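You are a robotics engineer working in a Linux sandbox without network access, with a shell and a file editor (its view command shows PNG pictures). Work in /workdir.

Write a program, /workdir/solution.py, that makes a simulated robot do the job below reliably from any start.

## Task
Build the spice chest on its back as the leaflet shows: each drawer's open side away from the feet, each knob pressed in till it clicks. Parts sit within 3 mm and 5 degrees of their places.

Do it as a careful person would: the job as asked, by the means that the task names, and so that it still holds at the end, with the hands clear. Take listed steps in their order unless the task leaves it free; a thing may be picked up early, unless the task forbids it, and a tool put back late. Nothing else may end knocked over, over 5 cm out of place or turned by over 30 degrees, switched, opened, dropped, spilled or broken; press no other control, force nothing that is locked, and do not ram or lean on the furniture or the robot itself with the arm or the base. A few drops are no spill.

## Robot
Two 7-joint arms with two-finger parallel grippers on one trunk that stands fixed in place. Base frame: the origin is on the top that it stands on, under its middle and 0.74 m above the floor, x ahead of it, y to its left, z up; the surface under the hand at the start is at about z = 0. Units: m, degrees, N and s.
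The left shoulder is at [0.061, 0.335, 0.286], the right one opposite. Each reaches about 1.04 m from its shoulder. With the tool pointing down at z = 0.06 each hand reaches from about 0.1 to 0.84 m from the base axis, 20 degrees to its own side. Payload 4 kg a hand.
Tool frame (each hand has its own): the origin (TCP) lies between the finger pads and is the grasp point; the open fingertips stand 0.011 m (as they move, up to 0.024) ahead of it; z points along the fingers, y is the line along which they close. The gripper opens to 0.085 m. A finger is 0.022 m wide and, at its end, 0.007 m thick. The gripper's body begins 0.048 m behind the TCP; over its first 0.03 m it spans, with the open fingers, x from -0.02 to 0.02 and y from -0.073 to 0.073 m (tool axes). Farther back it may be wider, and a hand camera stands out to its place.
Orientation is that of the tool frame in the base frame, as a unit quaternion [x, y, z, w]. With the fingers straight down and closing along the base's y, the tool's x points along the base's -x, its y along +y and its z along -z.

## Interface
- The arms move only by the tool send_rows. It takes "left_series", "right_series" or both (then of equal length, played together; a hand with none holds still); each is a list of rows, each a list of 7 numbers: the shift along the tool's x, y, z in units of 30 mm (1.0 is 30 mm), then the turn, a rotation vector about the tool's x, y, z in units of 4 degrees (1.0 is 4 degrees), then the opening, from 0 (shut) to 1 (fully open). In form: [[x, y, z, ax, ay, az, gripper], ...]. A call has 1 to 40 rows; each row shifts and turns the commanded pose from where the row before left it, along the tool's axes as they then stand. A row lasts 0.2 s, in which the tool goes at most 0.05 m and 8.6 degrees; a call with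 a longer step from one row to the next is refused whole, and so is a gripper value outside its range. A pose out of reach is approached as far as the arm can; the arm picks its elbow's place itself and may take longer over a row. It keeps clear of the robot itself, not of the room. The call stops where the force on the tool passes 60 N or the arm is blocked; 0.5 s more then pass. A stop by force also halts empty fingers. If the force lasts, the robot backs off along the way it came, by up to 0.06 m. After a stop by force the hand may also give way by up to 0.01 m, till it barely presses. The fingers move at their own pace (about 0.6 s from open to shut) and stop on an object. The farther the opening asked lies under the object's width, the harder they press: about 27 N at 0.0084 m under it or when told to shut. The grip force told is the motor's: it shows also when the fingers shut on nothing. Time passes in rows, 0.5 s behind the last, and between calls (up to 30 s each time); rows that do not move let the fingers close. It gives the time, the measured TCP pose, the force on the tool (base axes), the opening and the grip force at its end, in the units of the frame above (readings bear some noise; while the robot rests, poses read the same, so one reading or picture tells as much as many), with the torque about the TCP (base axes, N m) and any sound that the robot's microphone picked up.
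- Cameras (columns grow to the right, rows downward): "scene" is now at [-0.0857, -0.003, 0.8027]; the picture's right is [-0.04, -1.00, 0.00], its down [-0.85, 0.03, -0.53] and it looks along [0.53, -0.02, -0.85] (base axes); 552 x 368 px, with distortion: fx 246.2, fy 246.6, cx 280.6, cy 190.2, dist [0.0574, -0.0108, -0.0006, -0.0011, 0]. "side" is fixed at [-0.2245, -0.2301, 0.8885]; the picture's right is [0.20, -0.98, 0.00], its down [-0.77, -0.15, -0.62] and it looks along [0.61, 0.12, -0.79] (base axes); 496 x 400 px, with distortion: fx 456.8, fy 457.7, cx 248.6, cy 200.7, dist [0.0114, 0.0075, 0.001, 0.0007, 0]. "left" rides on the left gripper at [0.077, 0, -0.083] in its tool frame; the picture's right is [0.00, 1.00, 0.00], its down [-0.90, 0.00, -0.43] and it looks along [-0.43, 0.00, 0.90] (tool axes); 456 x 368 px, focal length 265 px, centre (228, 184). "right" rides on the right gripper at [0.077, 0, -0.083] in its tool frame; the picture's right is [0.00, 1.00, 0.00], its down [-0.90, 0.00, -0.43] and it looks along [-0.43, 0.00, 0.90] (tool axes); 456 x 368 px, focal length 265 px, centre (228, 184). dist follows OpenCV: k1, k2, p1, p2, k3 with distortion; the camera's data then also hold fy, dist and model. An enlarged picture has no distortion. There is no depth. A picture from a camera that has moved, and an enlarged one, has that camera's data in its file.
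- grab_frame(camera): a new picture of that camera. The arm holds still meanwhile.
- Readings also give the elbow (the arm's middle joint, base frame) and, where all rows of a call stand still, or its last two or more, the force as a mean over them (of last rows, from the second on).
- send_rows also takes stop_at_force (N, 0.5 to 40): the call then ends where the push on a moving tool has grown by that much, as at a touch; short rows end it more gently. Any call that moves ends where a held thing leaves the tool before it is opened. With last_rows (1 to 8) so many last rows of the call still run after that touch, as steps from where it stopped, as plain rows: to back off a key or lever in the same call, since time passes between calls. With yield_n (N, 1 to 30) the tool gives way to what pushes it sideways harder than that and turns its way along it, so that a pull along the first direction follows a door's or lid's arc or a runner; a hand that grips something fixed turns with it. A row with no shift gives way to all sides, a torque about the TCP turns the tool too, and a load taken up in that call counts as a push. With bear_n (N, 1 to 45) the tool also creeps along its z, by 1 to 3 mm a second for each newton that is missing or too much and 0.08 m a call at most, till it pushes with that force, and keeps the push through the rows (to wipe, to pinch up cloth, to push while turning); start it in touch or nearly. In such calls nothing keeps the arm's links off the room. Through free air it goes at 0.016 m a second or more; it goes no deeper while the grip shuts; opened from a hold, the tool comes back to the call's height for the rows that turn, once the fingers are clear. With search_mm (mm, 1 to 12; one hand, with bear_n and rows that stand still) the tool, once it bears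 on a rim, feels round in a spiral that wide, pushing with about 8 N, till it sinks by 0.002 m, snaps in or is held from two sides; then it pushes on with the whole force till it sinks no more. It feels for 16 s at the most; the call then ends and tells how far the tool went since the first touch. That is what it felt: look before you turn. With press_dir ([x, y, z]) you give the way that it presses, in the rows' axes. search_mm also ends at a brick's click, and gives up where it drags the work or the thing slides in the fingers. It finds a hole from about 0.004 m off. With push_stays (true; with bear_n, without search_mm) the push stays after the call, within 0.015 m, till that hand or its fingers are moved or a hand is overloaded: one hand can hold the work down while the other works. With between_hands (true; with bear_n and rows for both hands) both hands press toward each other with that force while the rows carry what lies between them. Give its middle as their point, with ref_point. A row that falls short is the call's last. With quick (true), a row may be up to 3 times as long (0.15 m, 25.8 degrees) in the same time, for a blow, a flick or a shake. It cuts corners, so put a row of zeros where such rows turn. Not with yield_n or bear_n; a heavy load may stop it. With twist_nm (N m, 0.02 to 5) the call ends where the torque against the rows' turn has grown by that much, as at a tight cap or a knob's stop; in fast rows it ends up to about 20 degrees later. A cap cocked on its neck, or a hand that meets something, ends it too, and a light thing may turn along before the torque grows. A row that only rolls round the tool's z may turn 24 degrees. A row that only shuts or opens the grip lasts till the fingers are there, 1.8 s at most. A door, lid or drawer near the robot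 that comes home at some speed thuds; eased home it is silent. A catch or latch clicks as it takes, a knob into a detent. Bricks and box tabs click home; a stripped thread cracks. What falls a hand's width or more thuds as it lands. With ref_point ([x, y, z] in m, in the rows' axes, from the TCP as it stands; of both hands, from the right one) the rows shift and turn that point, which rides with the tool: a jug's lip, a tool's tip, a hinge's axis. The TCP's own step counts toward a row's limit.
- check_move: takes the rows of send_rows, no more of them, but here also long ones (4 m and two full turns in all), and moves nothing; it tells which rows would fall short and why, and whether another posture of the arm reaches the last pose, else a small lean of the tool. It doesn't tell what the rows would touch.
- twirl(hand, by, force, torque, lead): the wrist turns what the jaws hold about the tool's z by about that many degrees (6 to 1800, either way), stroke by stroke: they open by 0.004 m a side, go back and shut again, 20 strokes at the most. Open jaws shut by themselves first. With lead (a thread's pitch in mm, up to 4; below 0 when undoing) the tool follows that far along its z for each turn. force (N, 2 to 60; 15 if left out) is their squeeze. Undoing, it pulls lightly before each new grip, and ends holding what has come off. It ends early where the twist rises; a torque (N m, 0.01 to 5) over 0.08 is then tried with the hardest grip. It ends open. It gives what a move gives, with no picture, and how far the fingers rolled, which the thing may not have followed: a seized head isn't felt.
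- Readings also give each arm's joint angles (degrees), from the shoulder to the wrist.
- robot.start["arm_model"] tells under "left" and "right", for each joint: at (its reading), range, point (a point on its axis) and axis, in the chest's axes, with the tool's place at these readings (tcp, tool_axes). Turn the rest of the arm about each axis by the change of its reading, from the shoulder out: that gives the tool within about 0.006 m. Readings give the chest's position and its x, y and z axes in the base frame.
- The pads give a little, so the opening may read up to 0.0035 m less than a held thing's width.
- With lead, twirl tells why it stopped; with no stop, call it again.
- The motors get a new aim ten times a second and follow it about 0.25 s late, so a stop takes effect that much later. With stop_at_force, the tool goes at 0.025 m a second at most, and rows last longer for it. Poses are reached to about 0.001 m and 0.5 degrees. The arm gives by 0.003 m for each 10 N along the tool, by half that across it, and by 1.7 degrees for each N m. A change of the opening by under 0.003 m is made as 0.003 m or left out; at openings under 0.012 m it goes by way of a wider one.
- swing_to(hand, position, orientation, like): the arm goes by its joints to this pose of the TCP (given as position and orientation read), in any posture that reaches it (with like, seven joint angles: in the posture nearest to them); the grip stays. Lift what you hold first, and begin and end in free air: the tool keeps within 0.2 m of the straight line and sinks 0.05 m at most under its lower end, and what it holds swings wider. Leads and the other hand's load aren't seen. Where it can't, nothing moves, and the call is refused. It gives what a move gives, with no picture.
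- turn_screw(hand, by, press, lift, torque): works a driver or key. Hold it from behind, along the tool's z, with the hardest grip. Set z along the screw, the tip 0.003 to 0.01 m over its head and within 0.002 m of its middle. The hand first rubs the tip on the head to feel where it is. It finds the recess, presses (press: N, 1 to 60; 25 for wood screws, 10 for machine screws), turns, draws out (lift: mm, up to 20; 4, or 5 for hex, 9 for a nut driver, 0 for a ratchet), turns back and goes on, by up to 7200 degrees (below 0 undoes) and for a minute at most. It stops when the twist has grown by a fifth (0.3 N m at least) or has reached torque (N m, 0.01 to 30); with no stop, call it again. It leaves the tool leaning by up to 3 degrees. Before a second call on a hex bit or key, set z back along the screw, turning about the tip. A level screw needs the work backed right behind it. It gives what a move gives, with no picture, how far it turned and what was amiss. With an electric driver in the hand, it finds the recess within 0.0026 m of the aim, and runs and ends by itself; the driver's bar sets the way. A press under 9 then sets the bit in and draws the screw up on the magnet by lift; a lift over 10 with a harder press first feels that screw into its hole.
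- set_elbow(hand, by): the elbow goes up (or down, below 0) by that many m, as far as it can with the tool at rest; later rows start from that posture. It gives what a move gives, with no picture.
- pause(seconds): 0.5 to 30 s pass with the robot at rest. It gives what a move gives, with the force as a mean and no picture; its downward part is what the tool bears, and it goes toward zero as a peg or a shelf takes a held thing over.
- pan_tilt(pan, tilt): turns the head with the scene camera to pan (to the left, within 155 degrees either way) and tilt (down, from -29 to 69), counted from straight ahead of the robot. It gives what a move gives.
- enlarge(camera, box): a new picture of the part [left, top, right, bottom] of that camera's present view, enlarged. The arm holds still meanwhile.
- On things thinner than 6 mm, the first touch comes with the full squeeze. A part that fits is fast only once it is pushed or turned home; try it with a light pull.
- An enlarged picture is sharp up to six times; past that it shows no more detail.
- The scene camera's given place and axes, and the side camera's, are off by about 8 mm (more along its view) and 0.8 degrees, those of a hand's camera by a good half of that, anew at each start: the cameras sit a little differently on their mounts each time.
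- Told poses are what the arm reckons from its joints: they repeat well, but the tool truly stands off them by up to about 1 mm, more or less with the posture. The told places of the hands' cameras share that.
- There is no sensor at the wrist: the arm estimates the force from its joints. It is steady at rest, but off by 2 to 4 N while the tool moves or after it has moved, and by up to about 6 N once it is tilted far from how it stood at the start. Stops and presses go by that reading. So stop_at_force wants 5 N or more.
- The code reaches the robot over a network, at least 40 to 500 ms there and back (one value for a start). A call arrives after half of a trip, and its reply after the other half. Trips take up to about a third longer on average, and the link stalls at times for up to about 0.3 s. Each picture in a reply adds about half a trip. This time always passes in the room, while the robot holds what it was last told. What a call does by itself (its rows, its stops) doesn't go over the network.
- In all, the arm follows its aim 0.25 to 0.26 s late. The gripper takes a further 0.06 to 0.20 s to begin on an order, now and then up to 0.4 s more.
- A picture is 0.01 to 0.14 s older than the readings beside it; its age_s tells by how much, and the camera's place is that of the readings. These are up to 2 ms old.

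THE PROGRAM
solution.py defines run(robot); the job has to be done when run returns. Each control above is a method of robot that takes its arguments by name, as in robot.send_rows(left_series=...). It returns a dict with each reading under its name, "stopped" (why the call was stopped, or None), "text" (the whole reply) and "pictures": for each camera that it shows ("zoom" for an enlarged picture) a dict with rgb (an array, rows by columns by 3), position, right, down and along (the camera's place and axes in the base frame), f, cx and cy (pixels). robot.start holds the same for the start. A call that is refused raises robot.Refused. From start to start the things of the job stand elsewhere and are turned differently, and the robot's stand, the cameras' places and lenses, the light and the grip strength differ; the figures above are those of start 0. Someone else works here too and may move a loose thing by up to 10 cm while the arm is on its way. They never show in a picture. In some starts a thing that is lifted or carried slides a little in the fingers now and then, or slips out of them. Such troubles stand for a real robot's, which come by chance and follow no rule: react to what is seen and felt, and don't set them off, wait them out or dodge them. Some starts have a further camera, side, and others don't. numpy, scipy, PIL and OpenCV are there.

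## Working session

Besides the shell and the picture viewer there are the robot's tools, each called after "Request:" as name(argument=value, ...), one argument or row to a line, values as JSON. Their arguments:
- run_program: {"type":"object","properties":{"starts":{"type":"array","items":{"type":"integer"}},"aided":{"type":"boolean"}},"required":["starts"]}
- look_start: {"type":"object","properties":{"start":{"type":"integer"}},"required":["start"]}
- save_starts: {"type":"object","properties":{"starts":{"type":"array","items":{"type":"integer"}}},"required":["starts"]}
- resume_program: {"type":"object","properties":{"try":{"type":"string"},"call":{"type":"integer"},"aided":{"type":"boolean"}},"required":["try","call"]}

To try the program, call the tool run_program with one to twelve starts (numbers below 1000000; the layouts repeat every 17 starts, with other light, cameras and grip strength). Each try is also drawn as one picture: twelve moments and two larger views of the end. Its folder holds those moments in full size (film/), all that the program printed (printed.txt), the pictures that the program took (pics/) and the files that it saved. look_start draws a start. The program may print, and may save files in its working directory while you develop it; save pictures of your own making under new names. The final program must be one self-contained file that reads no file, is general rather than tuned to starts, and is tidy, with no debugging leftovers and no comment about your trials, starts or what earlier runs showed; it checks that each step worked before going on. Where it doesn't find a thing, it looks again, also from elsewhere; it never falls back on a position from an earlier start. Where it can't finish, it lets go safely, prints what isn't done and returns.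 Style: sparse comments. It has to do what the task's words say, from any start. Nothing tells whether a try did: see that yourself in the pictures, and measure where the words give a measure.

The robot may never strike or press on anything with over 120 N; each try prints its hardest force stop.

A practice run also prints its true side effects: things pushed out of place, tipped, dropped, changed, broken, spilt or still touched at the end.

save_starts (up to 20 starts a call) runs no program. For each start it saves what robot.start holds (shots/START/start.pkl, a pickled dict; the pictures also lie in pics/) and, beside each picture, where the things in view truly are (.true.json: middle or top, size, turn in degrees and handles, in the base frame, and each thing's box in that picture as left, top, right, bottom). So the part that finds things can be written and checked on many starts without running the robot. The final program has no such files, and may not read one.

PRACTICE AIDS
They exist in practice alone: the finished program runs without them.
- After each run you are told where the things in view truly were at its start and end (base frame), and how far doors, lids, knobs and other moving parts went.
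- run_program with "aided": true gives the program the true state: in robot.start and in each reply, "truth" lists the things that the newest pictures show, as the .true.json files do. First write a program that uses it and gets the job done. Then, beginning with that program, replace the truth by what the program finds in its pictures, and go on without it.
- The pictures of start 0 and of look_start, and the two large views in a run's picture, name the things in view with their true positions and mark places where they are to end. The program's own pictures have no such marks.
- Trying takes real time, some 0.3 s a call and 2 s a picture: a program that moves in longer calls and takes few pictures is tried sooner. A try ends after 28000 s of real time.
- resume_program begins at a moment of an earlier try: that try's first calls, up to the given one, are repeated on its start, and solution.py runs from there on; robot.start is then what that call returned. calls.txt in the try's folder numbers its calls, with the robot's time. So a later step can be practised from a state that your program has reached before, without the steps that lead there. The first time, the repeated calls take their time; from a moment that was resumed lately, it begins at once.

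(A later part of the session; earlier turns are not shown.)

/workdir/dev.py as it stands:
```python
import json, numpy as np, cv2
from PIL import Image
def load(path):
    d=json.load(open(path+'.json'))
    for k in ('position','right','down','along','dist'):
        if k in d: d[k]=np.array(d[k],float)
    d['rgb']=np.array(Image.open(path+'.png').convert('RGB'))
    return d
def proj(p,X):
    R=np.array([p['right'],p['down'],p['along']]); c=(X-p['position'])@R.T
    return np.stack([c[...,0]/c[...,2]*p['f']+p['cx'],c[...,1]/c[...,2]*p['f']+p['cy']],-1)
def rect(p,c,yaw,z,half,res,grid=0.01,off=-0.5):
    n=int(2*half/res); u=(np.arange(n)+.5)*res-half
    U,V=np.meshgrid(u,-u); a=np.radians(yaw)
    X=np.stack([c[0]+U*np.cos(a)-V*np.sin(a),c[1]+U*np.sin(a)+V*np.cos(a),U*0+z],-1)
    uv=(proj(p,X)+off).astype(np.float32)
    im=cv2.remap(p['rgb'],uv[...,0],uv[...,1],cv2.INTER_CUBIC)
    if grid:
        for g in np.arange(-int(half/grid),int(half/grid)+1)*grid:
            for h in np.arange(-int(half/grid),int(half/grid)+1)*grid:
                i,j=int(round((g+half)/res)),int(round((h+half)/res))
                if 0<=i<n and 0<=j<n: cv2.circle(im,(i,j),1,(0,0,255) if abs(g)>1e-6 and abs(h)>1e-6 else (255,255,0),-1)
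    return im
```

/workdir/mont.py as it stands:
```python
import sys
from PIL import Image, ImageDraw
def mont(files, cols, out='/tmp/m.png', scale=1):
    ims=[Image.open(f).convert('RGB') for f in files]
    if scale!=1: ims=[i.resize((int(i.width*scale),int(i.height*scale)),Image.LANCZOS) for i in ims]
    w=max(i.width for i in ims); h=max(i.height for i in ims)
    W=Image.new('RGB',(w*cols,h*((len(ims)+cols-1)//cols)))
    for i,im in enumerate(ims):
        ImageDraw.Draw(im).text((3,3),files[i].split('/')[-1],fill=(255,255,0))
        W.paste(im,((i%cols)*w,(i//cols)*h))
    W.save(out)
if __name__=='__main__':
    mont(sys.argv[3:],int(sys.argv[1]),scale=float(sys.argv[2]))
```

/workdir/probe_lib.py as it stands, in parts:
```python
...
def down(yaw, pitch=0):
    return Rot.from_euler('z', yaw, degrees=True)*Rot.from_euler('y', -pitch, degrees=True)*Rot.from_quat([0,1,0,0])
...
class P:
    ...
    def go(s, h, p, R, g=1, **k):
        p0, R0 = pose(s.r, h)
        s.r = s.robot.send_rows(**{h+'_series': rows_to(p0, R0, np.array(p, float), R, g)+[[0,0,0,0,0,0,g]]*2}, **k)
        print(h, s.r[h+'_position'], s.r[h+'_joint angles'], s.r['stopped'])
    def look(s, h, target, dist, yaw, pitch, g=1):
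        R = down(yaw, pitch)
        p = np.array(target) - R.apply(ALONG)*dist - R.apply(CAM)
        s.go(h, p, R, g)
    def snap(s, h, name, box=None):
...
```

View /tmp/m.png

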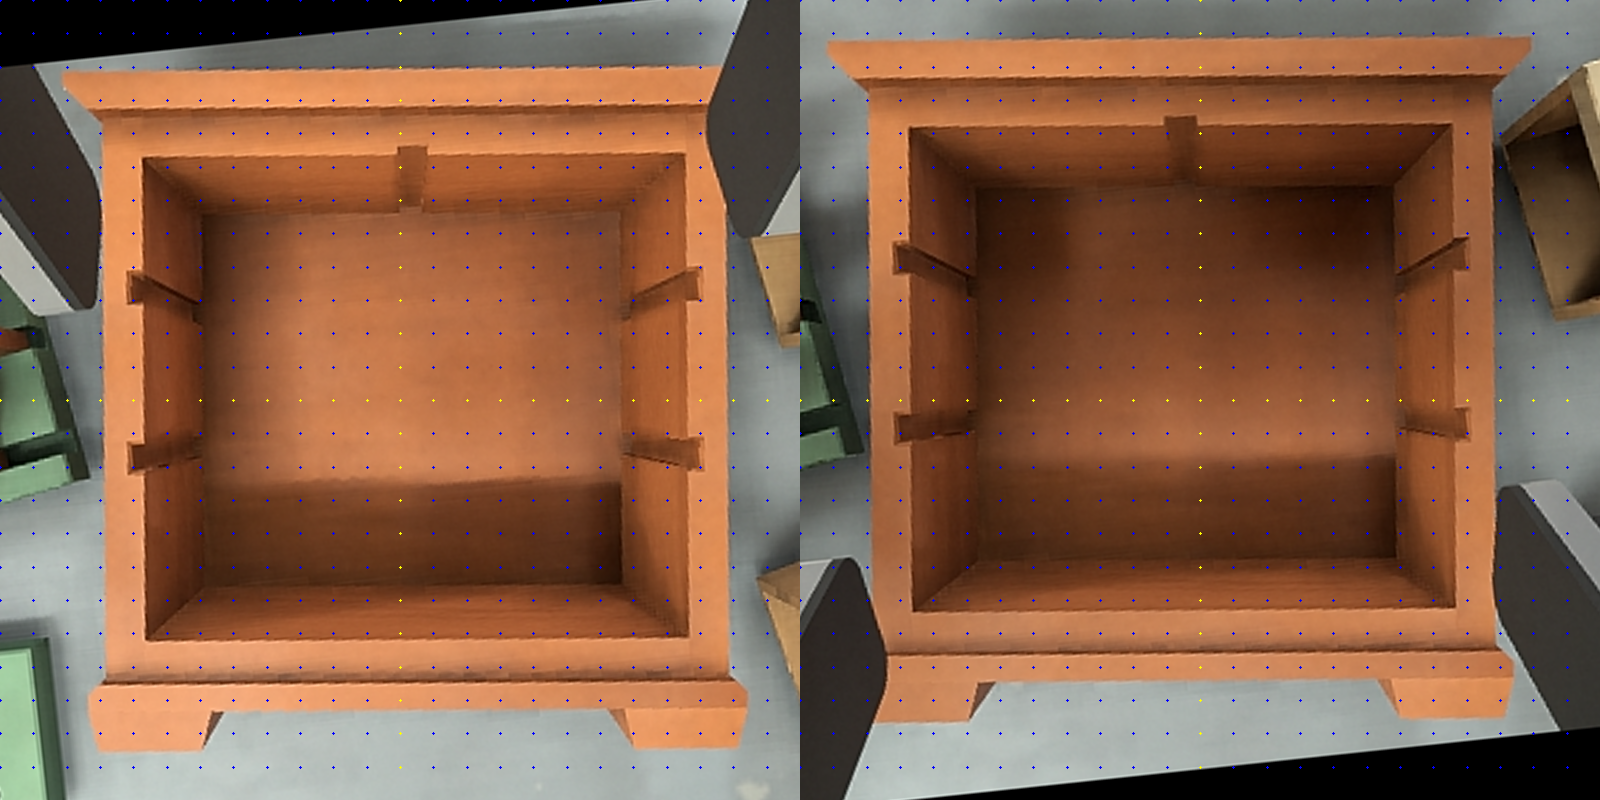

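```bash
cd /workdir; cat > ef.py <<'E'
import numpy as np, cv2
from scipy.spatial.transform import Rotation as Rot
from dev import load
from PIL import Image
def T4(R=None,t=(0,0,0)):
    T=np.eye(4)
    if R is not None: T[:3,:3]=R
    T[:3,3]=t; return T
def twist(v): return T4(cv2.Rodrigues(np.asarray(v[3:6],float))[0],v[:3])
def flat(x,y,yaw,z=0): return T4(Rot.from_euler('z',yaw).as_matrix(),(x,y,z))
def app(T,X): return X@T[:3,:3].T+T[:3,3]
inv=np.linalg.inv
class View:
    def __init__(s,p):
        s.rgb=p['rgb']; s.img=cv2.GaussianBlur(p['rgb'].astype(np.float32),(0,0),0.6)
        R=np.array([p['right'],p['down'],p['along']]).T; u,_,vt=np.linalg.svd(R)
        s.told=T4(u@vt,p['position']); s.f=p['f']; s.c=np.array([p['cx'],p['cy']])-0.5
    def px(s,Xc): return Xc[...,:2]/Xc[...,2:]*s.f+s.c
def blocked(o,X,boxes):
    out=np.zeros(len(X),bool)
    d=X-o; d=np.where(abs(d)<1e-9,1e-9,d); L=np.linalg.norm(d,axis=1)
    for lo,hi in boxes:
        a=(np.array(lo)+2e-4-o)/d; b=(np.array(hi)-2e-4-o)/d
        t0=np.minimum(a,b).max(1); t1=np.maximum(a,b).min(1)
        out|=(t0<t1)&(t0<1)&(t1>0)
    return out
def samples(segs,step):
    I=[];F=[]
    for i,(a,b) in enumerate(segs):
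        n=max(2,int(np.linalg.norm(np.array(b)-a)/step)); I+= [i]*n; F+=list(0.06+0.88*(np.arange(n)+.5)/n)
    return np.array(I),np.array(F)
def pts(segs,I,F):
    S=np.array(segs,float)[I]; return S[:,0]+(S[:,1]-S[:,0])*F[:,None], S[:,1]-S[:,0]
def find(v,uv,n,rad):
    k=np.arange(-rad-1,rad+1.01,0.5); t=np.stack([-n[:,1],n[:,0]],1)
    prof=0
    for a in (-1.5,0,1.5):
        q=(uv[:,None]+k[None,:,None]*n[:,None]+a*t[:,None]).astype(np.float32)
        prof=prof+cv2.remap(v.img,q[...,0],q[...,1],cv2.INTER_CUBIC,borderMode=cv2.BORDER_REPLICATE)/3
    g=np.linalg.norm(prof[:,2:]-prof[:,:-2],axis=2); k=k[1:-1]
    pk=(g[:,1:-1]>=g[:,2:])&(g[:,1:-1]>=g[:,:-2])
    sc=np.where(pk,np.sqrt(g[:,1:-1])*np.exp(-.5*(k[1:-1]/rad*1.3)**2),0); j=sc.argmax(1)+1; r=np.arange(len(g))
    a,b,c=g[r,j-1],g[r,j],g[r,j+1]
    off=k[j]+0.5*0.5*(a-c)/np.minimum(a-2*b+c,-1e-6)
    return off,np.where(sc.max(1)>0,b,0)
def fitmodel(views,x0,segfn,boxfn,Tfn,rads,sig=None,step=0.004,minc=5,mask=None,verbose=True):
    x=np.array(x0,float); x0=x.copy(); I,F=samples(segfn(x),step)
    for rad in rads:
        obs=[]
        for k,v in enumerate(views):
            T=Tfn(x,k); X,D=pts(segfn(x),I,F); Xc=app(T,X); uv=v.px(Xc); d=v.px(app(T,X+D*1e-3))-uv
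            L=np.linalg.norm(d,axis=1); n=np.stack([-d[:,1],d[:,0]],1)/L[:,None]; h,w=v.rgb.shape[:2]
            ok=(Xc[:,2]>.02)&(uv[:,0]>3)&(uv[:,0]<w-4)&(uv[:,1]>3)&(uv[:,1]<h-4)&~blocked(inv(T)[:3,3],X,boxfn(x))
            ok&=L/(np.linalg.norm(D,axis=1)*1e-3*v.f/Xc[:,2])>0.25
            if mask: ok&=mask(k,Xc)
            idx=np.where(ok)[0]
            if len(idx)==0: obs.append((idx,np.zeros((0,2)),np.zeros((0,2)))); continue
            r=rad(v) if callable(rad) else rad
            off,s=find(v,uv[idx],n[idx],r); g=s>minc
            obs.append((idx[g],(uv[idx]+off[:,None]*n[idx])[g],n[idx][g]))
        def res(x):
            X,_=pts(segfn(x),I,F)
            return np.concatenate([((v.px(app(Tfn(x,k),X[i]))-q)*n).sum(1) for k,(v,(i,q,n)) in enumerate(zip(views,obs))])
        for it in range(3):
            e=res(x); J=np.stack([(res(x+d*1e-6)-e)/1e-6 for d in np.eye(len(x))],1)
            s=max(0.15,1.5*np.median(abs(e))); w=1/(1+(e/s/1.5)**2)/s**2
            P=np.diag(1/np.array(sig)**2) if sig is not None else np.eye(len(x))*1e4
            x-=np.linalg.solve(J.T@(J*w[:,None])+P,J.T@(w*e)+P@(x-x0))
        e=res(x)
    if verbose: print('n',len(e),'med',np.median(abs(e)))
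    return x,obs,e,I,F
def overlay(v,T,segs,boxes,sc=2,obs=None):
    im=cv2.resize(v.rgb,None,fx=sc,fy=sc,interpolation=cv2.INTER_CUBIC)
    I,F=samples(segs,0.002); X,_=pts(segs,I,F); ok=~blocked(inv(T)[:3,3],X,boxes)
    for u in (v.px(app(T,X[ok]))+.5)*sc-.5: cv2.circle(im,tuple((u*16).round().astype(int)),12,(0,0,255),-1,cv2.LINE_AA,4)
    return im
def loop(P): return [(P[i],P[(i+1)%len(P)]) for i in range(len(P))]
def chain(P): return [(P[i],P[i+1]) for i in range(len(P)-1)]
def mir(S): return S+[((-a[0],a[1],a[2]),(-b[0],b[1],b[2])) for a,b in S]
CAMT=T4(np.array([[0,1,0],[-0.9018,0,-0.4322],[-0.4322,0,0.9018]]).T,(0.077,0,-0.083))
def finger_mask(w=0.085):
    B=[((-.02,w/2-.008,-.05),(.02,w/2+.03,.02)),((-.02,-w/2-.03,-.05),(.02,-w/2+.008,.02))]
    return lambda k,Xc: ~blocked(CAMT[:3,3],app(CAMT,Xc),B)
E
cat > m_carc.py <<'E'
from ef import *
names='H a y0 y1 A yc0 yc1 Hc xc0 xc1 yp0 yp1 yf Hp xp xf0 xf1 xf2 fl ytop'.split()
g0=np.array([86,83,-69,78.5,95.5,89.5,100.5,93,95.5,104,-81.5,-88.5,-101.5,90,99,59,64,97,6,89.5])/1000
def segs(x):
    H,a,y0,y1,A,yc0,yc1,Hc,xc0,xc1,yp0,yp1,yf,Hp,xp,xf0,xf1,xf2,fl,yt=x[9:29]
    S=[((0,y0,H),(a,y0,H)),((a,y0,H),(a,-.02,H)),((a,-.005,H),(a,.03,H)),((a,.045,H),(a,y1,H)),((a,y1,H),(.006,y1,H)),
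       ((A,-.08,H),(A,.088,H)),((0,yc1,Hc),(xc1,yc1,Hc)),((0,yp1,Hp),(xf0-.003,yp1,Hp)),((xf1,yf,Hp),(xf2,yf,Hp)),((0,yp0,Hp),(A,yp0,Hp)),
       ((xf0,yp1,Hp),(xf1,yf,Hp)),((xp,yp1,Hp),(xf2,yf,Hp)),((A,-.08,0),(A,.088,0)),((a,y0,fl),(a,-.02,fl)),((0,y0,fl),(a,y0,fl)),((.006,y1,fl),(a,y1,fl)),
       ((0,yc1,0),(xc1,yc1,0)),((0,yp1,0),(xf0-.003,yp1,0))]
    return mir(S)
def boxes(x):
    H,a,y0,y1,A,yc0,yc1,Hc,xc0,xc1,yp0,yp1,yf,Hp,xp,xf0,xf1,xf2,fl,yt=x[9:29]
    return [((-A,-.081,0),(-a,.09,H)),((a,-.081,0),(A,.09,H)),((-A,-.081,0),(A,y0,H)),((-A,y1,0),(A,.09,H)),((-A,-.081,0),(A,.09,fl)),((-.1,.092,0),(.1,yc1,Hc)),((-.098,yp1,0),(.098,yp0,Hp)),((xf1,yf,0),(xf2,yp1,Hp)),((-xf2,yf,0),(-xf1,yp1,Hp))]
if __name__=='__main__':
    D='runs/004_start7/'
    views=[View(load(D+'c%d'%k)) for k in range(10)]
    Tfn=lambda x,k: inv(views[k].told@twist(x[3:9]))@flat(*x[:3])
    x=np.r_[0.314,-0.033,np.radians(-96),np.zeros(6),g0]
    x,*_=fitmodel(views,x,segs,boxes,Tfn,[12,10,8,6,4],sig=[.01]*2+[.1]+[.01]*6+[1e-5]*20,mask=finger_mask())
    x,obs,e,I,F=fitmodel(views,x,segs,boxes,Tfn,[4,3,3,2,2,2],sig=[.01]*2+[.1]+[.01]*6+[.003]*20,mask=finger_mask())
    print(x[:2],np.degrees(x[2]),x[3:6]*1000,np.degrees(x[6:9])); print({n:round(float(v)*1000,2) for n,v in zip(names,x[9:])})
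    np.save('/tmp/xc.npy',x)
    Image.fromarray(np.vstack([np.hstack([overlay(views[k],Tfn(x,k),segs(x),boxes(x)) for k in ks]) for ks in [(1,2),(5,6)]])).save('/tmp/m.png')
    for k,v in enumerate(views):
        T0=Tfn(x,k)
        y,*_=fitmodel([v],np.zeros(6),lambda y:segs(x),lambda y:boxes(x),lambda y,k:T0@twist(y),[2,2],mask=finger_mask())
        print((y[:3]*1000).round(2),np.degrees(y[3:]).round(2))
E
python3 m_carc.py
```

```text
n 4145 med 0.3087807764838223
n 4153 med 0.10448553010540222
[ 0.31471401 -0.0327305 ] -95.81874881187287 [3.92234545 4.82487822 0.20191764] [-0.03121729  0.15945413  0.21067185]
{'H': 85.88, 'a': 82.79, 'y0': -69.26, 'y1': 78.43, 'A': 94.92, 'yc0': 89.5, 'yc1': 101.46, 'Hc': 94.0, 'xc0': 95.5, 'xc1': 104.0, 'yp0': -81.34, 'yp1': -89.4, 'yf': -101.4, 'Hp': 89.45, 'xp': 99.16, 'xf0': 57.93, 'xf1': 65.0, 'xf2': 96.0, 'fl': 6.22, 'ytop': 89.5}
n 392 med 0.07313149290428109
[-0.15 -0.01 -0.  ] [-0.06  0.03  0.01]
n 412 med 0.0752035116642112
[ 0.03 -0.23 -0.21] [-0.11  0.02  0.03]
n 430 med 0.041983498321966115
[-0.09 -0.05  0.05] [-0.03  0.02 -0.  ]
n 381 med 0.08529621824880346
[ 0.07 -0.    0.02] [-0.05  0.03  0.01]
n 420 med 0.04689679411952331
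[-0.14  0.05  0.07] [-0.04  0.02  0.01]
n 372 med 0.08776901443987833
[0.24 0.07 0.15] [ 0.04 -0.02  0.01]
n 423 med 0.07708987979999411
[ 0.06 -0.07  0.08] [ 0.02  0.04 -0.  ]
n 435 med 0.08757718637451252
[-0.21  0.04 -0.01] [-0.01  0.02 -0.12]
n 435 med 0.08414423524222851
[-0.   -0.06  0.06] [-0.04  0.02  0.03]
n 417 med 0.045129733804517444
[-0.05 -0.03 -0.03] [-0.03  0.05  0.01]
```

View /tmp/m.png

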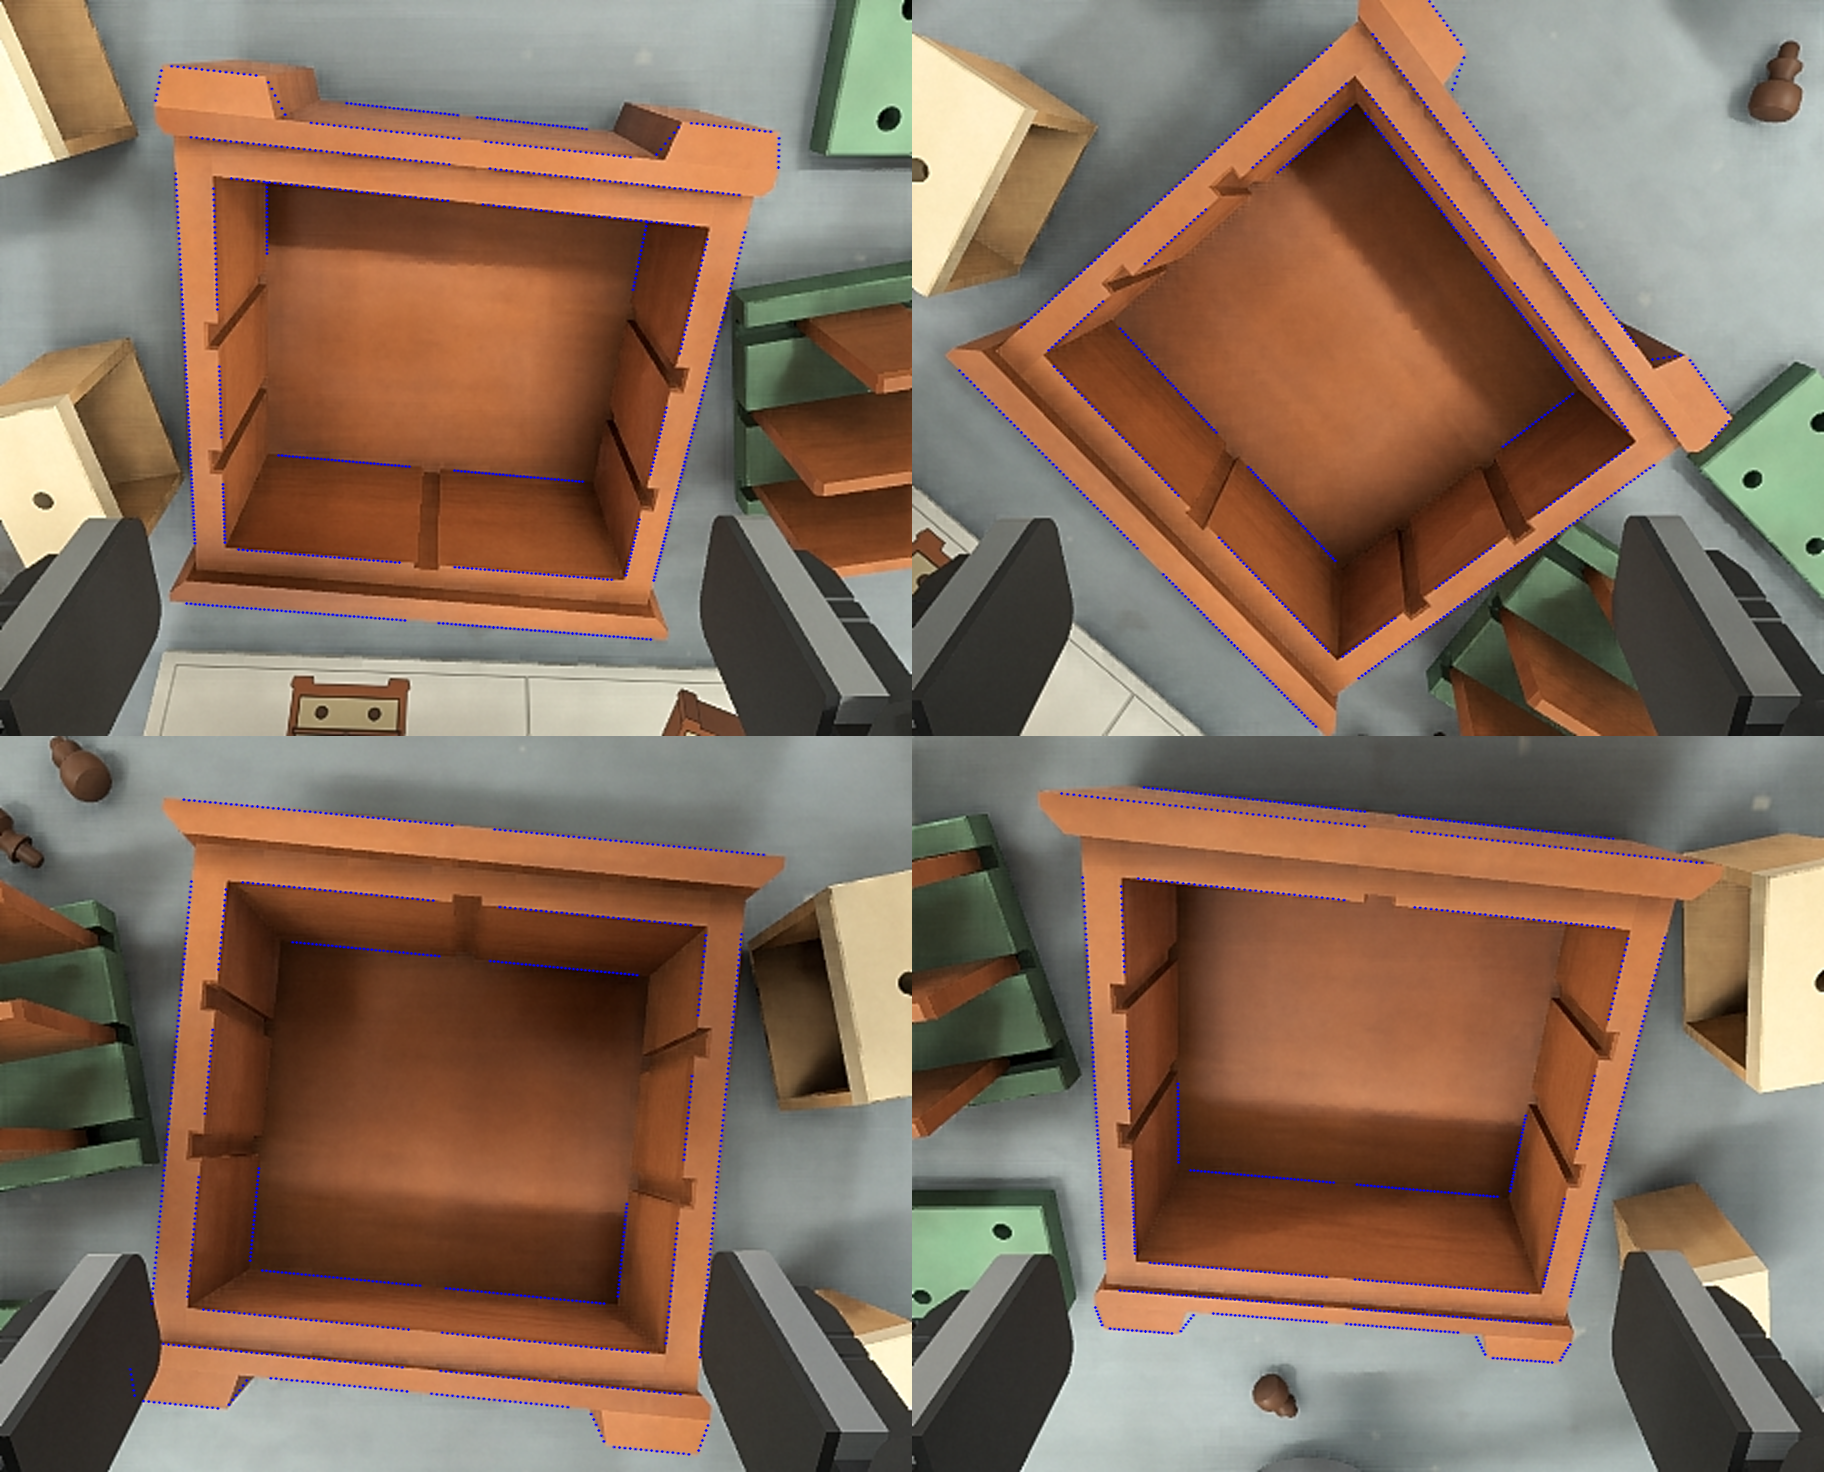

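```bash
cd /workdir; cat > m2.py <<'E'
from ef import *
import m_carc
D='runs/004_start7/'
x=np.load('/tmp/xc.npy')
def rect2(v,T,cx,cy,z,hx,hy,res,grid=0.001):
    u=np.arange(-hx,hx,res)+res/2; w=-(np.arange(-hy,hy,res)+res/2)
    U,V=np.meshgrid(u+cx,w+cy); uv=v.px(app(T,np.stack([U,V,U*0+z],-1))).astype(np.float32)
    im=cv2.remap(v.rgb,uv[...,0],uv[...,1],cv2.INTER_CUBIC)
    for g in np.arange(np.ceil((cx-hx)/grid),(cx+hx)/grid):
        for h in np.arange(np.ceil((cy-hy)/grid),(cy+hy)/grid):
            cv2.circle(im,(int(round((g*grid-cx+hx)/res-.5)),int(round((cy+hy-h*grid)/res-.5))),1,(255,255,0) if g%5==0 and h%5==0 else (0,0,255),-1)
    return im
if __name__=='__main__':
    views=[View(load(D+'cz%d'%k)) for k in range(7)]
    T0=inv(views[0].told@twist(x[3:9]))@flat(*x[:3])
    g=x[9:]
    y,*_=fitmodel(views,np.r_[np.zeros(9),g],m_carc.segs,m_carc.boxes,lambda y,k:T0@twist(y[:6]),[4,3,2,2],sig=[.001,.001,.0001,.001,.001,.01]+[1e-5]*3+[1e-5]+[1e-3]*6+[1e-5]+[1e-3]*12,step=0.002)
    print(y[:6],{n:round(float(v)*1000,2) for n,v in zip(m_carc.names,y[9:])})
    T=T0@twist(y[:6])
    ims=[rect2(views[k],T,cx,cy,.0859,.01,.01,.00005) for k,cx,cy in [(4,.085,-.015),(4,.085,.04),(5,-.085,-.015),(5,-.085,.04),(6,0,.08),(0,.085,-.07)]]
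    Image.fromarray(np.vstack([np.hstack(ims[:3]),np.hstack(ims[3:])])).save('/tmp/m.png')
E
python3 m2.py
```

```text
n 962 med 0.09090343222641718
[-8.49041690e-05 -1.52059226e-04 -3.32127940e-07 -1.86976216e-04
  9.06513989e-04  3.19755226e-04] {'H': 85.88, 'a': 82.81, 'y0': -69.26, 'y1': 78.4, 'A': 94.85, 'yc0': 89.5, 'yc1': 101.37, 'Hc': 94.0, 'xc0': 95.5, 'xc1': 104.0, 'yp0': -81.36, 'yp1': -89.41, 'yf': -101.41, 'Hp': 89.43, 'xp': 99.05, 'xf0': 57.91, 'xf1': 65.02, 'xf2': 96.02, 'fl': 6.07, 'ytop': 89.5}
```

View /tmp/m.png

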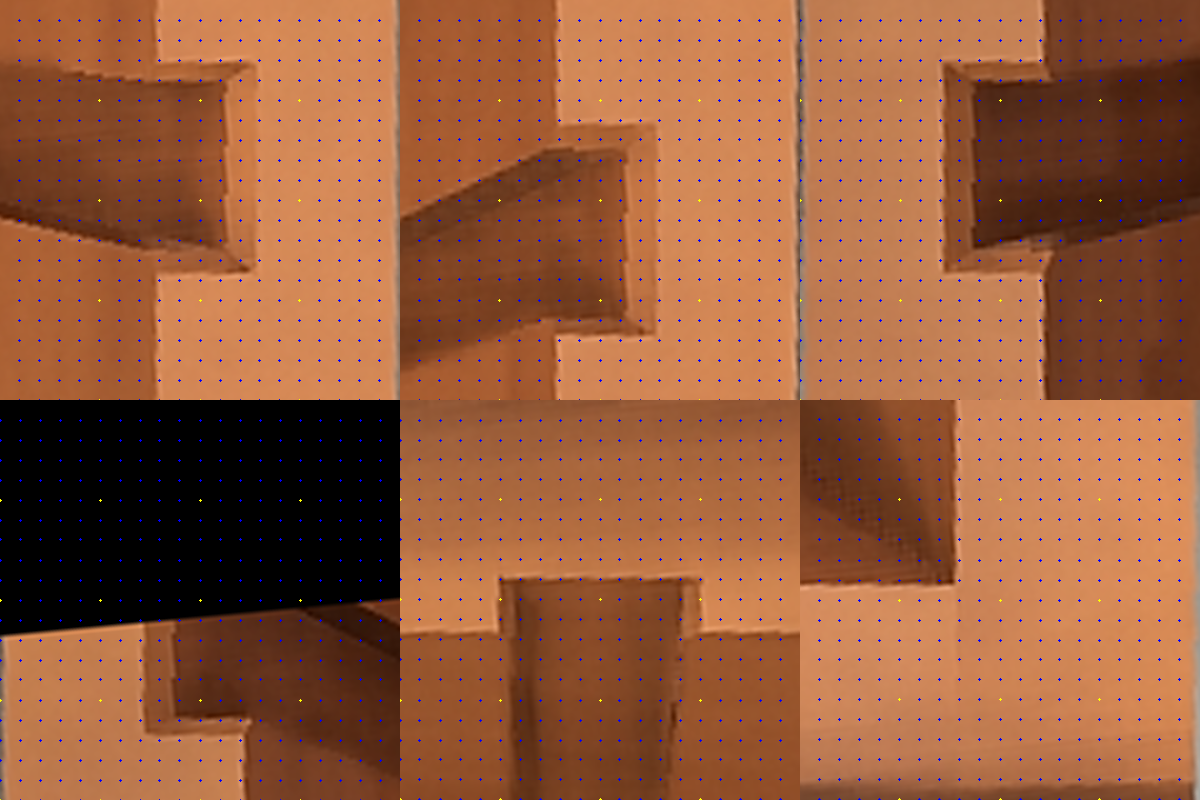

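```bash
cd /workdir; cat probe_lib.py > solution.py; cat >> solution.py <<'E'
def box(cx, cy, z):
    return [cx-228/z, cy-184/z, cx+228/z, cy+184/z]
def run(robot):
    a = P(robot)
    a.go('left', [0.3, 0.4, 0.3], down(0))
    a.go('right', [0.3, -0.2, 0.3], down(0))
    C = [0.314, -0.033, 0.09]
    k = 0
    for yaw, pitch, d in [(0,-25,.26),(45,0,.28),(90,-25,.26),(135,-10,.28),(180,-25,.26)]:
        a.look('right', C, d, yaw, pitch)
        a.snap('right', 'c%d' % k, box(228, 170, 1.45)); k += 1
    a.go('right', [0.3, -0.2, 0.3], down(90))
    for n, c, y in [('s', [0.322, -0.405], 8), ('e', [0.365, -0.196], 11), ('l', [0.511, -0.359], 26)]:
        z = 1.5 if n == 'l' else 2.2
        a.look('right', c+[0.06], 0.23, y, 15); a.snap('right', n+'0', box(228, 184, z))
        a.look('right', c+[0.08], 0.2, y, -25); a.snap('right', n+'1', box(228, 184, z))
        a.look('right', c+[0.06], 0.23, y+80, 10); a.snap('right', n+'2', box(228, 184, z))
    a.go('right', [0.3, -0.3, 0.3], down(0))
    R = [0.34, 0.2, 0.07]
    k = 0
    for yaw, pitch, d in [(10,-25,.22),(10,10,.24),(100,-20,.24),(100,10,.26),(190,10,.25)]:
        a.look('left', R, d, yaw, pitch)
        a.snap('left', 'r%d' % k, box(228, 184, 1.5)); k += 1
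    a.go('left', [0.343, 0.199, 0.2], down(100), .3)
    a.snap('left', 'rz0', box(228, 184, 4))
    a.go('left', [0.343, 0.199, 0.09], down(100), .3)
    a.go('left', [0.343, 0.199, 0.09], down(100), 0); print(a.r['text'])
    a.go('left', [0.343, 0.199, 0.25], down(100), 0); print(a.r['text'])
    a.snap('left', 'h0')
    a.go('left', [0.3, 0.1, 0.3], down(0), 0)
    a.look('right', [0.3, 0.1, 0.25], 0.25, 90, 62)
    a.snap('right', 'h1', box(228, 184, 1.3))
    a.look('right', [0.385, 0.1, 0.2], 0.2, 90, 62)
    a.snap('right', 'h2', box(228, 184, 6))
    a.go('left', [0.3, 0.15, 0.3], down(80), 0)
    a.look('right', [0.285, 0.065, 0.2], 0.2, 80, 62)
    a.snap('right', 'h3', box(228, 184, 6))
    a.go('right', [0.3, -0.3, 0.3], down(90))
    a.go('right', [0.39, -0.315, 0.2], down(85), .7)
    a.go('right', [0.39, -0.315, 0.085], down(85), .7)
    a.go('right', [0.39, -0.315, 0.085], down(85), 0); print(a.r['text'])
    a.go('right', [0.39, -0.315, 0.25], down(85), 0); print(a.r['text'])
    a.snap('right', 'h4')
    a.go('right', [0.3, -0.1, 0.3], down(85), 0)
    robot.pan_tilt(pan=0, tilt=50)
    a.snap('scene', 'h5')
    a.snap('scene', 'h6', [260, 170, 380, 290])
E
```

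```text
(no output)
```

Request:
run_program(
  starts=[7],
  aided=true,
)

```text
start 7: the program ran to its end; ended at 113 s after 66 calls; force stops 0; side effects: sc shelf1 is still touched; sc drawer4 is still touched; picture: runs/005_start7/film.png
truly, at the start (base frame, m): spice chest carcass middle [0.314, -0.033, 0.047], turned -96.0 degrees; single groove shelf middle [0.343, 0.199, 0.046], turned -80.0 degrees; double groove shelf middle [0.384, 0.207, 0.046], turned -80.0 degrees; wide divider middle [0.293, 0.237, 0.046], turned -80.0 degrees; narrow divider middle [0.309, 0.148, 0.046], turned -80.0 degrees; long drawer box middle [0.511, -0.359, 0.04], turned 116.0 degrees; deep drawer box middle [0.2, -0.193, 0.04], turned 14.0 degrees; deep drawer box middle [0.365, -0.196, 0.04], turned 11.0 degrees; shallow drawer box middle [0.39, -0.315, 0.04], turned -95.0 degrees; shallow drawer box middle [0.322, -0.405, 0.04], turned 98.0 degrees; turned walnut knob middle [0.133, 0.302, 0.008], turned 130.0 degrees; turned walnut knob middle [0.479, 0.132, 0.008], turned -10.0 degrees; turned walnut knob middle [0.104, 0.015, 0.008], turned 158.0 degrees; turned walnut knob middle [0.446, 0.163, 0.008], turned -177.0 degrees; turned walnut knob middle [0.149, 0.228, 0.008], turned 68.0 degrees; turned walnut knob middle [0.106, 0.193, 0.008], turned -154.0 degrees
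truly, at the end (base frame, m): spice chest carcass middle [0.314, -0.033, 0.047], turned -96.0 degrees; single groove shelf middle [0.3, 0.151, 0.256], turned -100.0 degrees; double groove shelf middle [0.384, 0.207, 0.046], turned -80.0 degrees; wide divider middle [0.293, 0.237, 0.046], turned -80.0 degrees; narrow divider middle [0.309, 0.148, 0.046], turned -80.0 degrees; long drawer box middle [0.511, -0.359, 0.04], turned 116.0 degrees; deep drawer box middle [0.2, -0.193, 0.04], turned 14.0 degrees; deep drawer box middle [0.365, -0.196, 0.04], turned 11.0 degrees; shallow drawer box middle [0.301, -0.1, 0.254], turned -95.0 degrees; shallow drawer box middle [0.322, -0.405, 0.04], turned 98.0 degrees; turned walnut knob middle [0.133, 0.302, 0.008], turned 130.0 degrees; turned walnut knob middle [0.479, 0.132, 0.008], turned -10.0 degrees; turned walnut knob middle [0.104, 0.015, 0.008], turned 158.0 degrees; turned walnut knob middle [0.446, 0.163, 0.008], turned -177.0 degrees; turned walnut knob middle [0.149, 0.228, 0.008], turned 68.0 degrees; turned walnut knob middle [0.106, 0.193, 0.008], turned -154.0 degrees
498, 0.3003] [-31.1, 5.0, -71.2, 106.3, 4.9, 72.1, 58.5] None
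right [0.3035, -0.0141, 0.2367] [-33.4, 81.8, -110.0, 145.2, 110.0, 44.1, 132.1] None
right [0.3003, -0.2999, 0.3019] [-40.9, 62.3, -135.4, 113.8, 42.5, 113.1, 175.2] None
right [0.3759, -0.312, 0.2132] [-36.7, 78.8, -128.1, 115.6, 60.4, 117.4, 175.3] None
right [0.3895, -0.3143, 0.0861] [-36.4, 96.2, -119.1, 124.8, 78.2, 117.4, 175.4] None
right [0.3897, -0.3144, 0.0851] [-36.5, 96.3, -118.9, 124.5, 78.2, 117.3, 175.2] None
clock: 106.1
left_position: [0.3005, 0.1498, 0.3]
left_orientation: [-0.641, 0.767, 0.0, -0.001]
left_force: [-1.3, -0.6, -0.8]
left_mean force: [-1.32, -0.59, -0.92]
left_torque: [0.13, 0.09, 0.01]
left_opening: 0.008
left_finger_force: 31.7
left_joint angles: [-31.1, 5.0, -71.2, 106.3, 4.9, 72.1, 58.5]
left_elbow: [0.081, 0.3541, 0.706]
right_position: [0.3897, -0.3144, 0.0851]
right_orientation: [-0.672, 0.74, 0.001, -0.001]
right_force: [0.1, -0.1, 0.0]
right_mean force: [0.21, -0.22, 0.21]
right_torque: [0.2, -0.08, -0.11]
right_opening: 0.0348
right_finger_force: 32.2
right_joint angles: [-36.5, 96.3, -118.9, 124.5, 78.2, 117.3, 175.2]
right_elbow: [0.388, -0.5911, 0.2451]
right joints allow a turn about the tool's z of: [360.0, 0.0]
chest position: [0.0, -0.0002, 0.2856]
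chest axes: [[1.0, 0.0, 0.0], [0.0, 1.0, 0.0], [0.0, 0.0, 1.0]]
head pan, tilt: [-3.0, 62.6]
right [0.3899, -0.3143, 0.1507] [-36.2, 87.5, -123.9, 119.7, 69.2, 117.6, 175.5] None
clock: 107.5
left_position: [0.3005, 0.1498, 0.3]
left_orientation: [-0.642, 0.767, -0.001, -0.001]
left_force: [-1.3, -0.8, -1.2]
left_torque: [0.18, 0.09, -0.01]
left_opening: 0.008
left_finger_force: 31.4
left_joint angles: [-31.1, 5.0, -71.2, 106.3, 4.9, 72.1, 58.6]
left_elbow: [0.081, 0.3541, 0.706]
right_position: [0.3899, -0.3143, 0.1507]
right_orientation: [-0.676, 0.737, 0.0, 0.0]
right_force: [2.8, -0.4, -2.0]
right_torque: [0.17, 0.35, -0.15]
right_opening: 0.0348
right_finger_force: 31.3
right_joint angles: [-36.2, 87.5, -123.9, 119.7, 69.2, 117.6, 175.5]
right_elbow: [0.3901, -0.59, 0.31]
right hand out of reach, approached as far as the arm can: row 3 (row 3: joint 6, 7 at its end (1 is at the shoulder); short by 0.033 m and 0.0 degrees)
right joints allow a turn about the tool's z of: [360.0, 0.0]
chest position: [0.0, -0.0002, 0.2856]
chest axes: [[1.0, 0.0, 0.0], [0.0, 1.0, 0.0], [0.0, 0.0, 1.0]]
head pan, tilt: [-3.0, 62.6]
right [0.3001, -0.0994, 0.2989] [-6.7, 55.8, -116.4, 102.0, 49.9, 104.3, 156.2] None
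```

```bash
cd /workdir/runs/005_start7; python3 ../../mont.py 4 1 h0.png h1.png h2.png h3.png h4.png rz0.png r1.png r3.png r4.png s0.png s2.png l2.png
```

```text
(no output)
```

View /tmp/m.png

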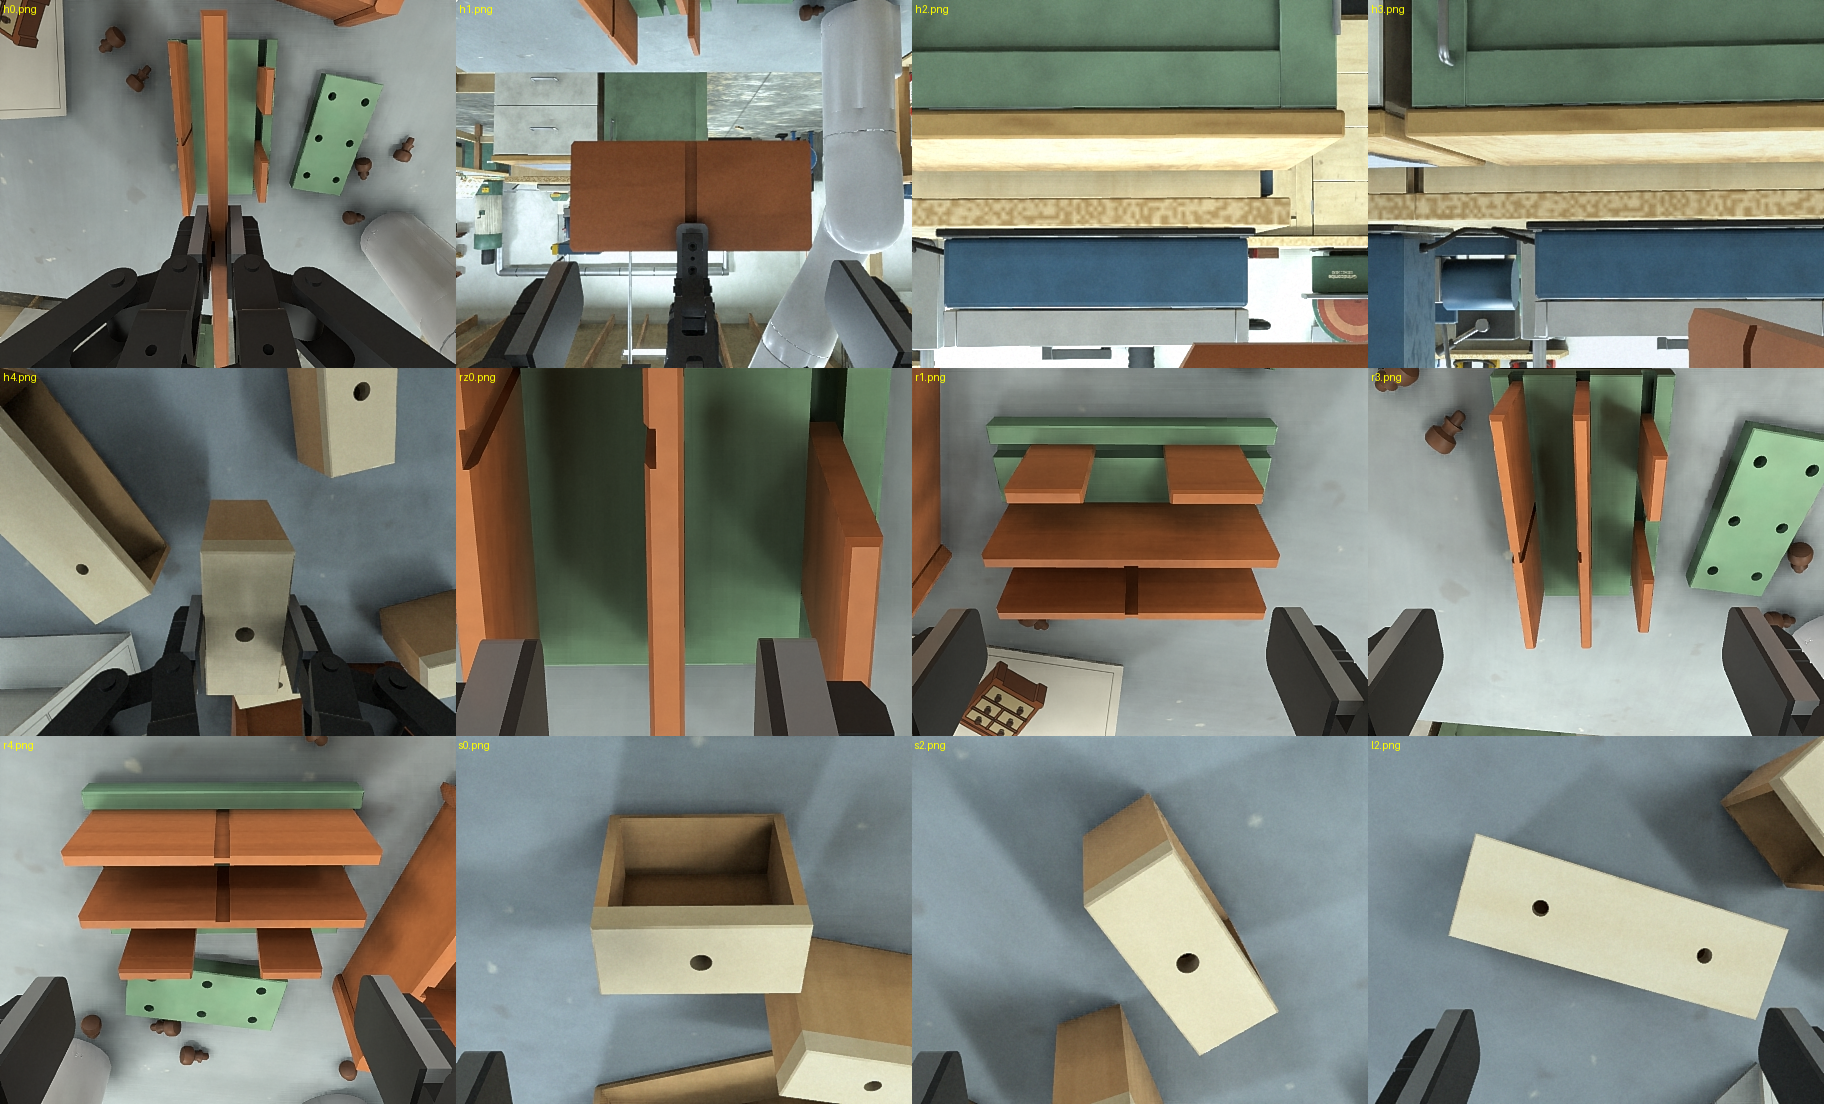

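```bash
cd /workdir; cat > m3.py <<'E'
from ef import *
import m_carc
from m2 import rect2
D='runs/005_start7/'
xl=np.load('/tmp/xc.npy'); g=xl[9:]
views=[View(load(D+'c%d'%k)) for k in range(5)]
x,*_=fitmodel(views,np.r_[xl[:3],np.zeros(6),g],m_carc.segs,m_carc.boxes,lambda x,k: inv(views[k].told@twist(x[3:9]))@flat(*x[:3]),[12,10,8,6,4,3,2,2],sig=[.01]*2+[.1]+[.01]*6+[1e-6]*20,mask=finger_mask())
print(x[:2],np.degrees(x[2]),x[3:6]*1000,np.degrees(x[6:9])); dr=x[3:9]; dl=xl[3:9]
def bsegs(a,b,z0,z1):
    c=[(-a,-b),(a,-b),(a,b),(-a,b)]
    return loop([p+(z1,) for p in c])+loop([p+(z0,) for p in c])+[(p+(z0,),p+(z1,)) for p in c]
ims=[]
for n,c,yaw,sz in [('s',[.322,-.405],98,(.039,.0175)),('e',[.365,-.196],11,(.039,.0215)),('l',[.511,-.359],116,(.0825,.0255))]:
    vs=[View(load(D+n+'%d'%k)) for k in range(3)]
    S=lambda x: bsegs(x[3],x[4],0,x[5]); B=lambda x:[((-x[3],-x[4],0),(x[3],x[4],x[5]))]
    Tf=lambda x,k: inv(vs[k].told@twist(dr))@flat(*x[:3])
    y,*_=fitmodel(vs,np.r_[c,np.radians(yaw),sz,.0797],S,B,Tf,[8,6,4,3,3],sig=[.01,.01,.1,.001,.001,.001],step=.002)
    print(n,y[:2],np.degrees(y[2]),y[3:5]*2000,y[5]*1000)
    if n=='s':
        ims+=[rect2(vs[1],Tf(y,1),0,0,.08,.01,.01,.00005),rect2(vs[1],Tf(y,1),.035,.015,.08,.01,.01,.00005)]
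        v=vs[0]; T=Tf(y,0)@T4(Rot.from_euler('x',90,degrees=True).as_matrix())
        ims+=[rect2(v,T,0.035,0.005,-y[4],.01,.01,.00005),rect2(v,T,0.035,0.075,-y[4],.01,.01,.00005)]
    if n=='l':
        ims+=[rect2(vs[1],Tf(y,1),s*.045,0,.08,.01,.01,.00005) for s in (-1,1)]
vs=[View(load(D+'r%d'%k)) for k in range(5)]
for n,c,a in [('single',[.343,.199],.0865),('double',[.384,.207],.0865),('wide',[.293,.237],.024),('narrow',[.309,.148],.02)]:
    S=lambda x: [s for s in bsegs(x[3],x[4],0.03,x[5]) if s[0][2]>.05 or s[1][2]>.05]; B=lambda x:[((-x[3],-x[4],0),(x[3],x[4],x[5]))]
    Tf=lambda x,k: inv(vs[k].told@twist(dl))@flat(*x[:3])@twist([0,0,0,x[6],0,0])
    y,*_=fitmodel(vs,np.r_[c,np.radians(-80),a,.004,.086,0],S,B,Tf,[4,3,3,2,2],sig=[.01,.01,.1,.001,.001,.001,.02],step=.002)
    print(n,y[:2],np.degrees(y[2]),y[3:5]*2000,y[5]*1000,np.degrees(y[6]))
    if n=='single':
        rk=[rect2(vs[0],Tf(y,0),0,0,z,.1,.1,.0005,.01) for z in (0.02,)]+[rect2(vs[1],Tf(y,1),0,0,z,.1,.1,.0005,.01) for z in (0.02,)]
Image.fromarray(np.vstack([np.hstack(ims[:4]),np.hstack(ims[4:]+rk)])).save('/tmp/m.png')
E
python3 m3.py
```

```text
n 1879 med 0.08611711986973283
[ 0.31413239 -0.03247126] -95.92436445992563 [-7.41862087 -4.26914802 -0.2283348 ] [0.03473815 0.23673875 0.31155054]
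n 625 med 0.20914213456789638
s [ 0.32217519 -0.40521351] 98.200685941223 [77.84795188 35.01340461] 78.90707607022405
n 567 med 0.13283093615021446
e [ 0.36534136 -0.1960467 ] 10.706805605664652 [77.86824479 42.96715689] 78.93235183300612
n 811 med 0.14156086423826642
l [ 0.51158803 -0.35865427] 116.03279639404187 [164.29550593  50.93065425] 79.33555583753464
n 1125 med 0.23634502287912373
single [0.34280906 0.19951372] -80.05297950025779 [173.42394937   5.83261179] 86.14738683893854 -0.18597271969502405
n 1102 med 0.19320870547584365
double [0.38334197 0.20671653] -80.0784477733628 [174.63339905   5.90506701] 86.10319188592045 -0.6643079321107335
n 567 med 0.4723214045005889
wide [0.29498896 0.23690175] -80.51983325590442 [48.87281662  6.29820911] 86.1878656830138 0.6673548795124163
n 531 med 0.4877492279240384
narrow [0.31087139 0.14839337] -79.71978609882241 [40.37027477  7.05293453] 84.96850469988333 1.288336903961125
```

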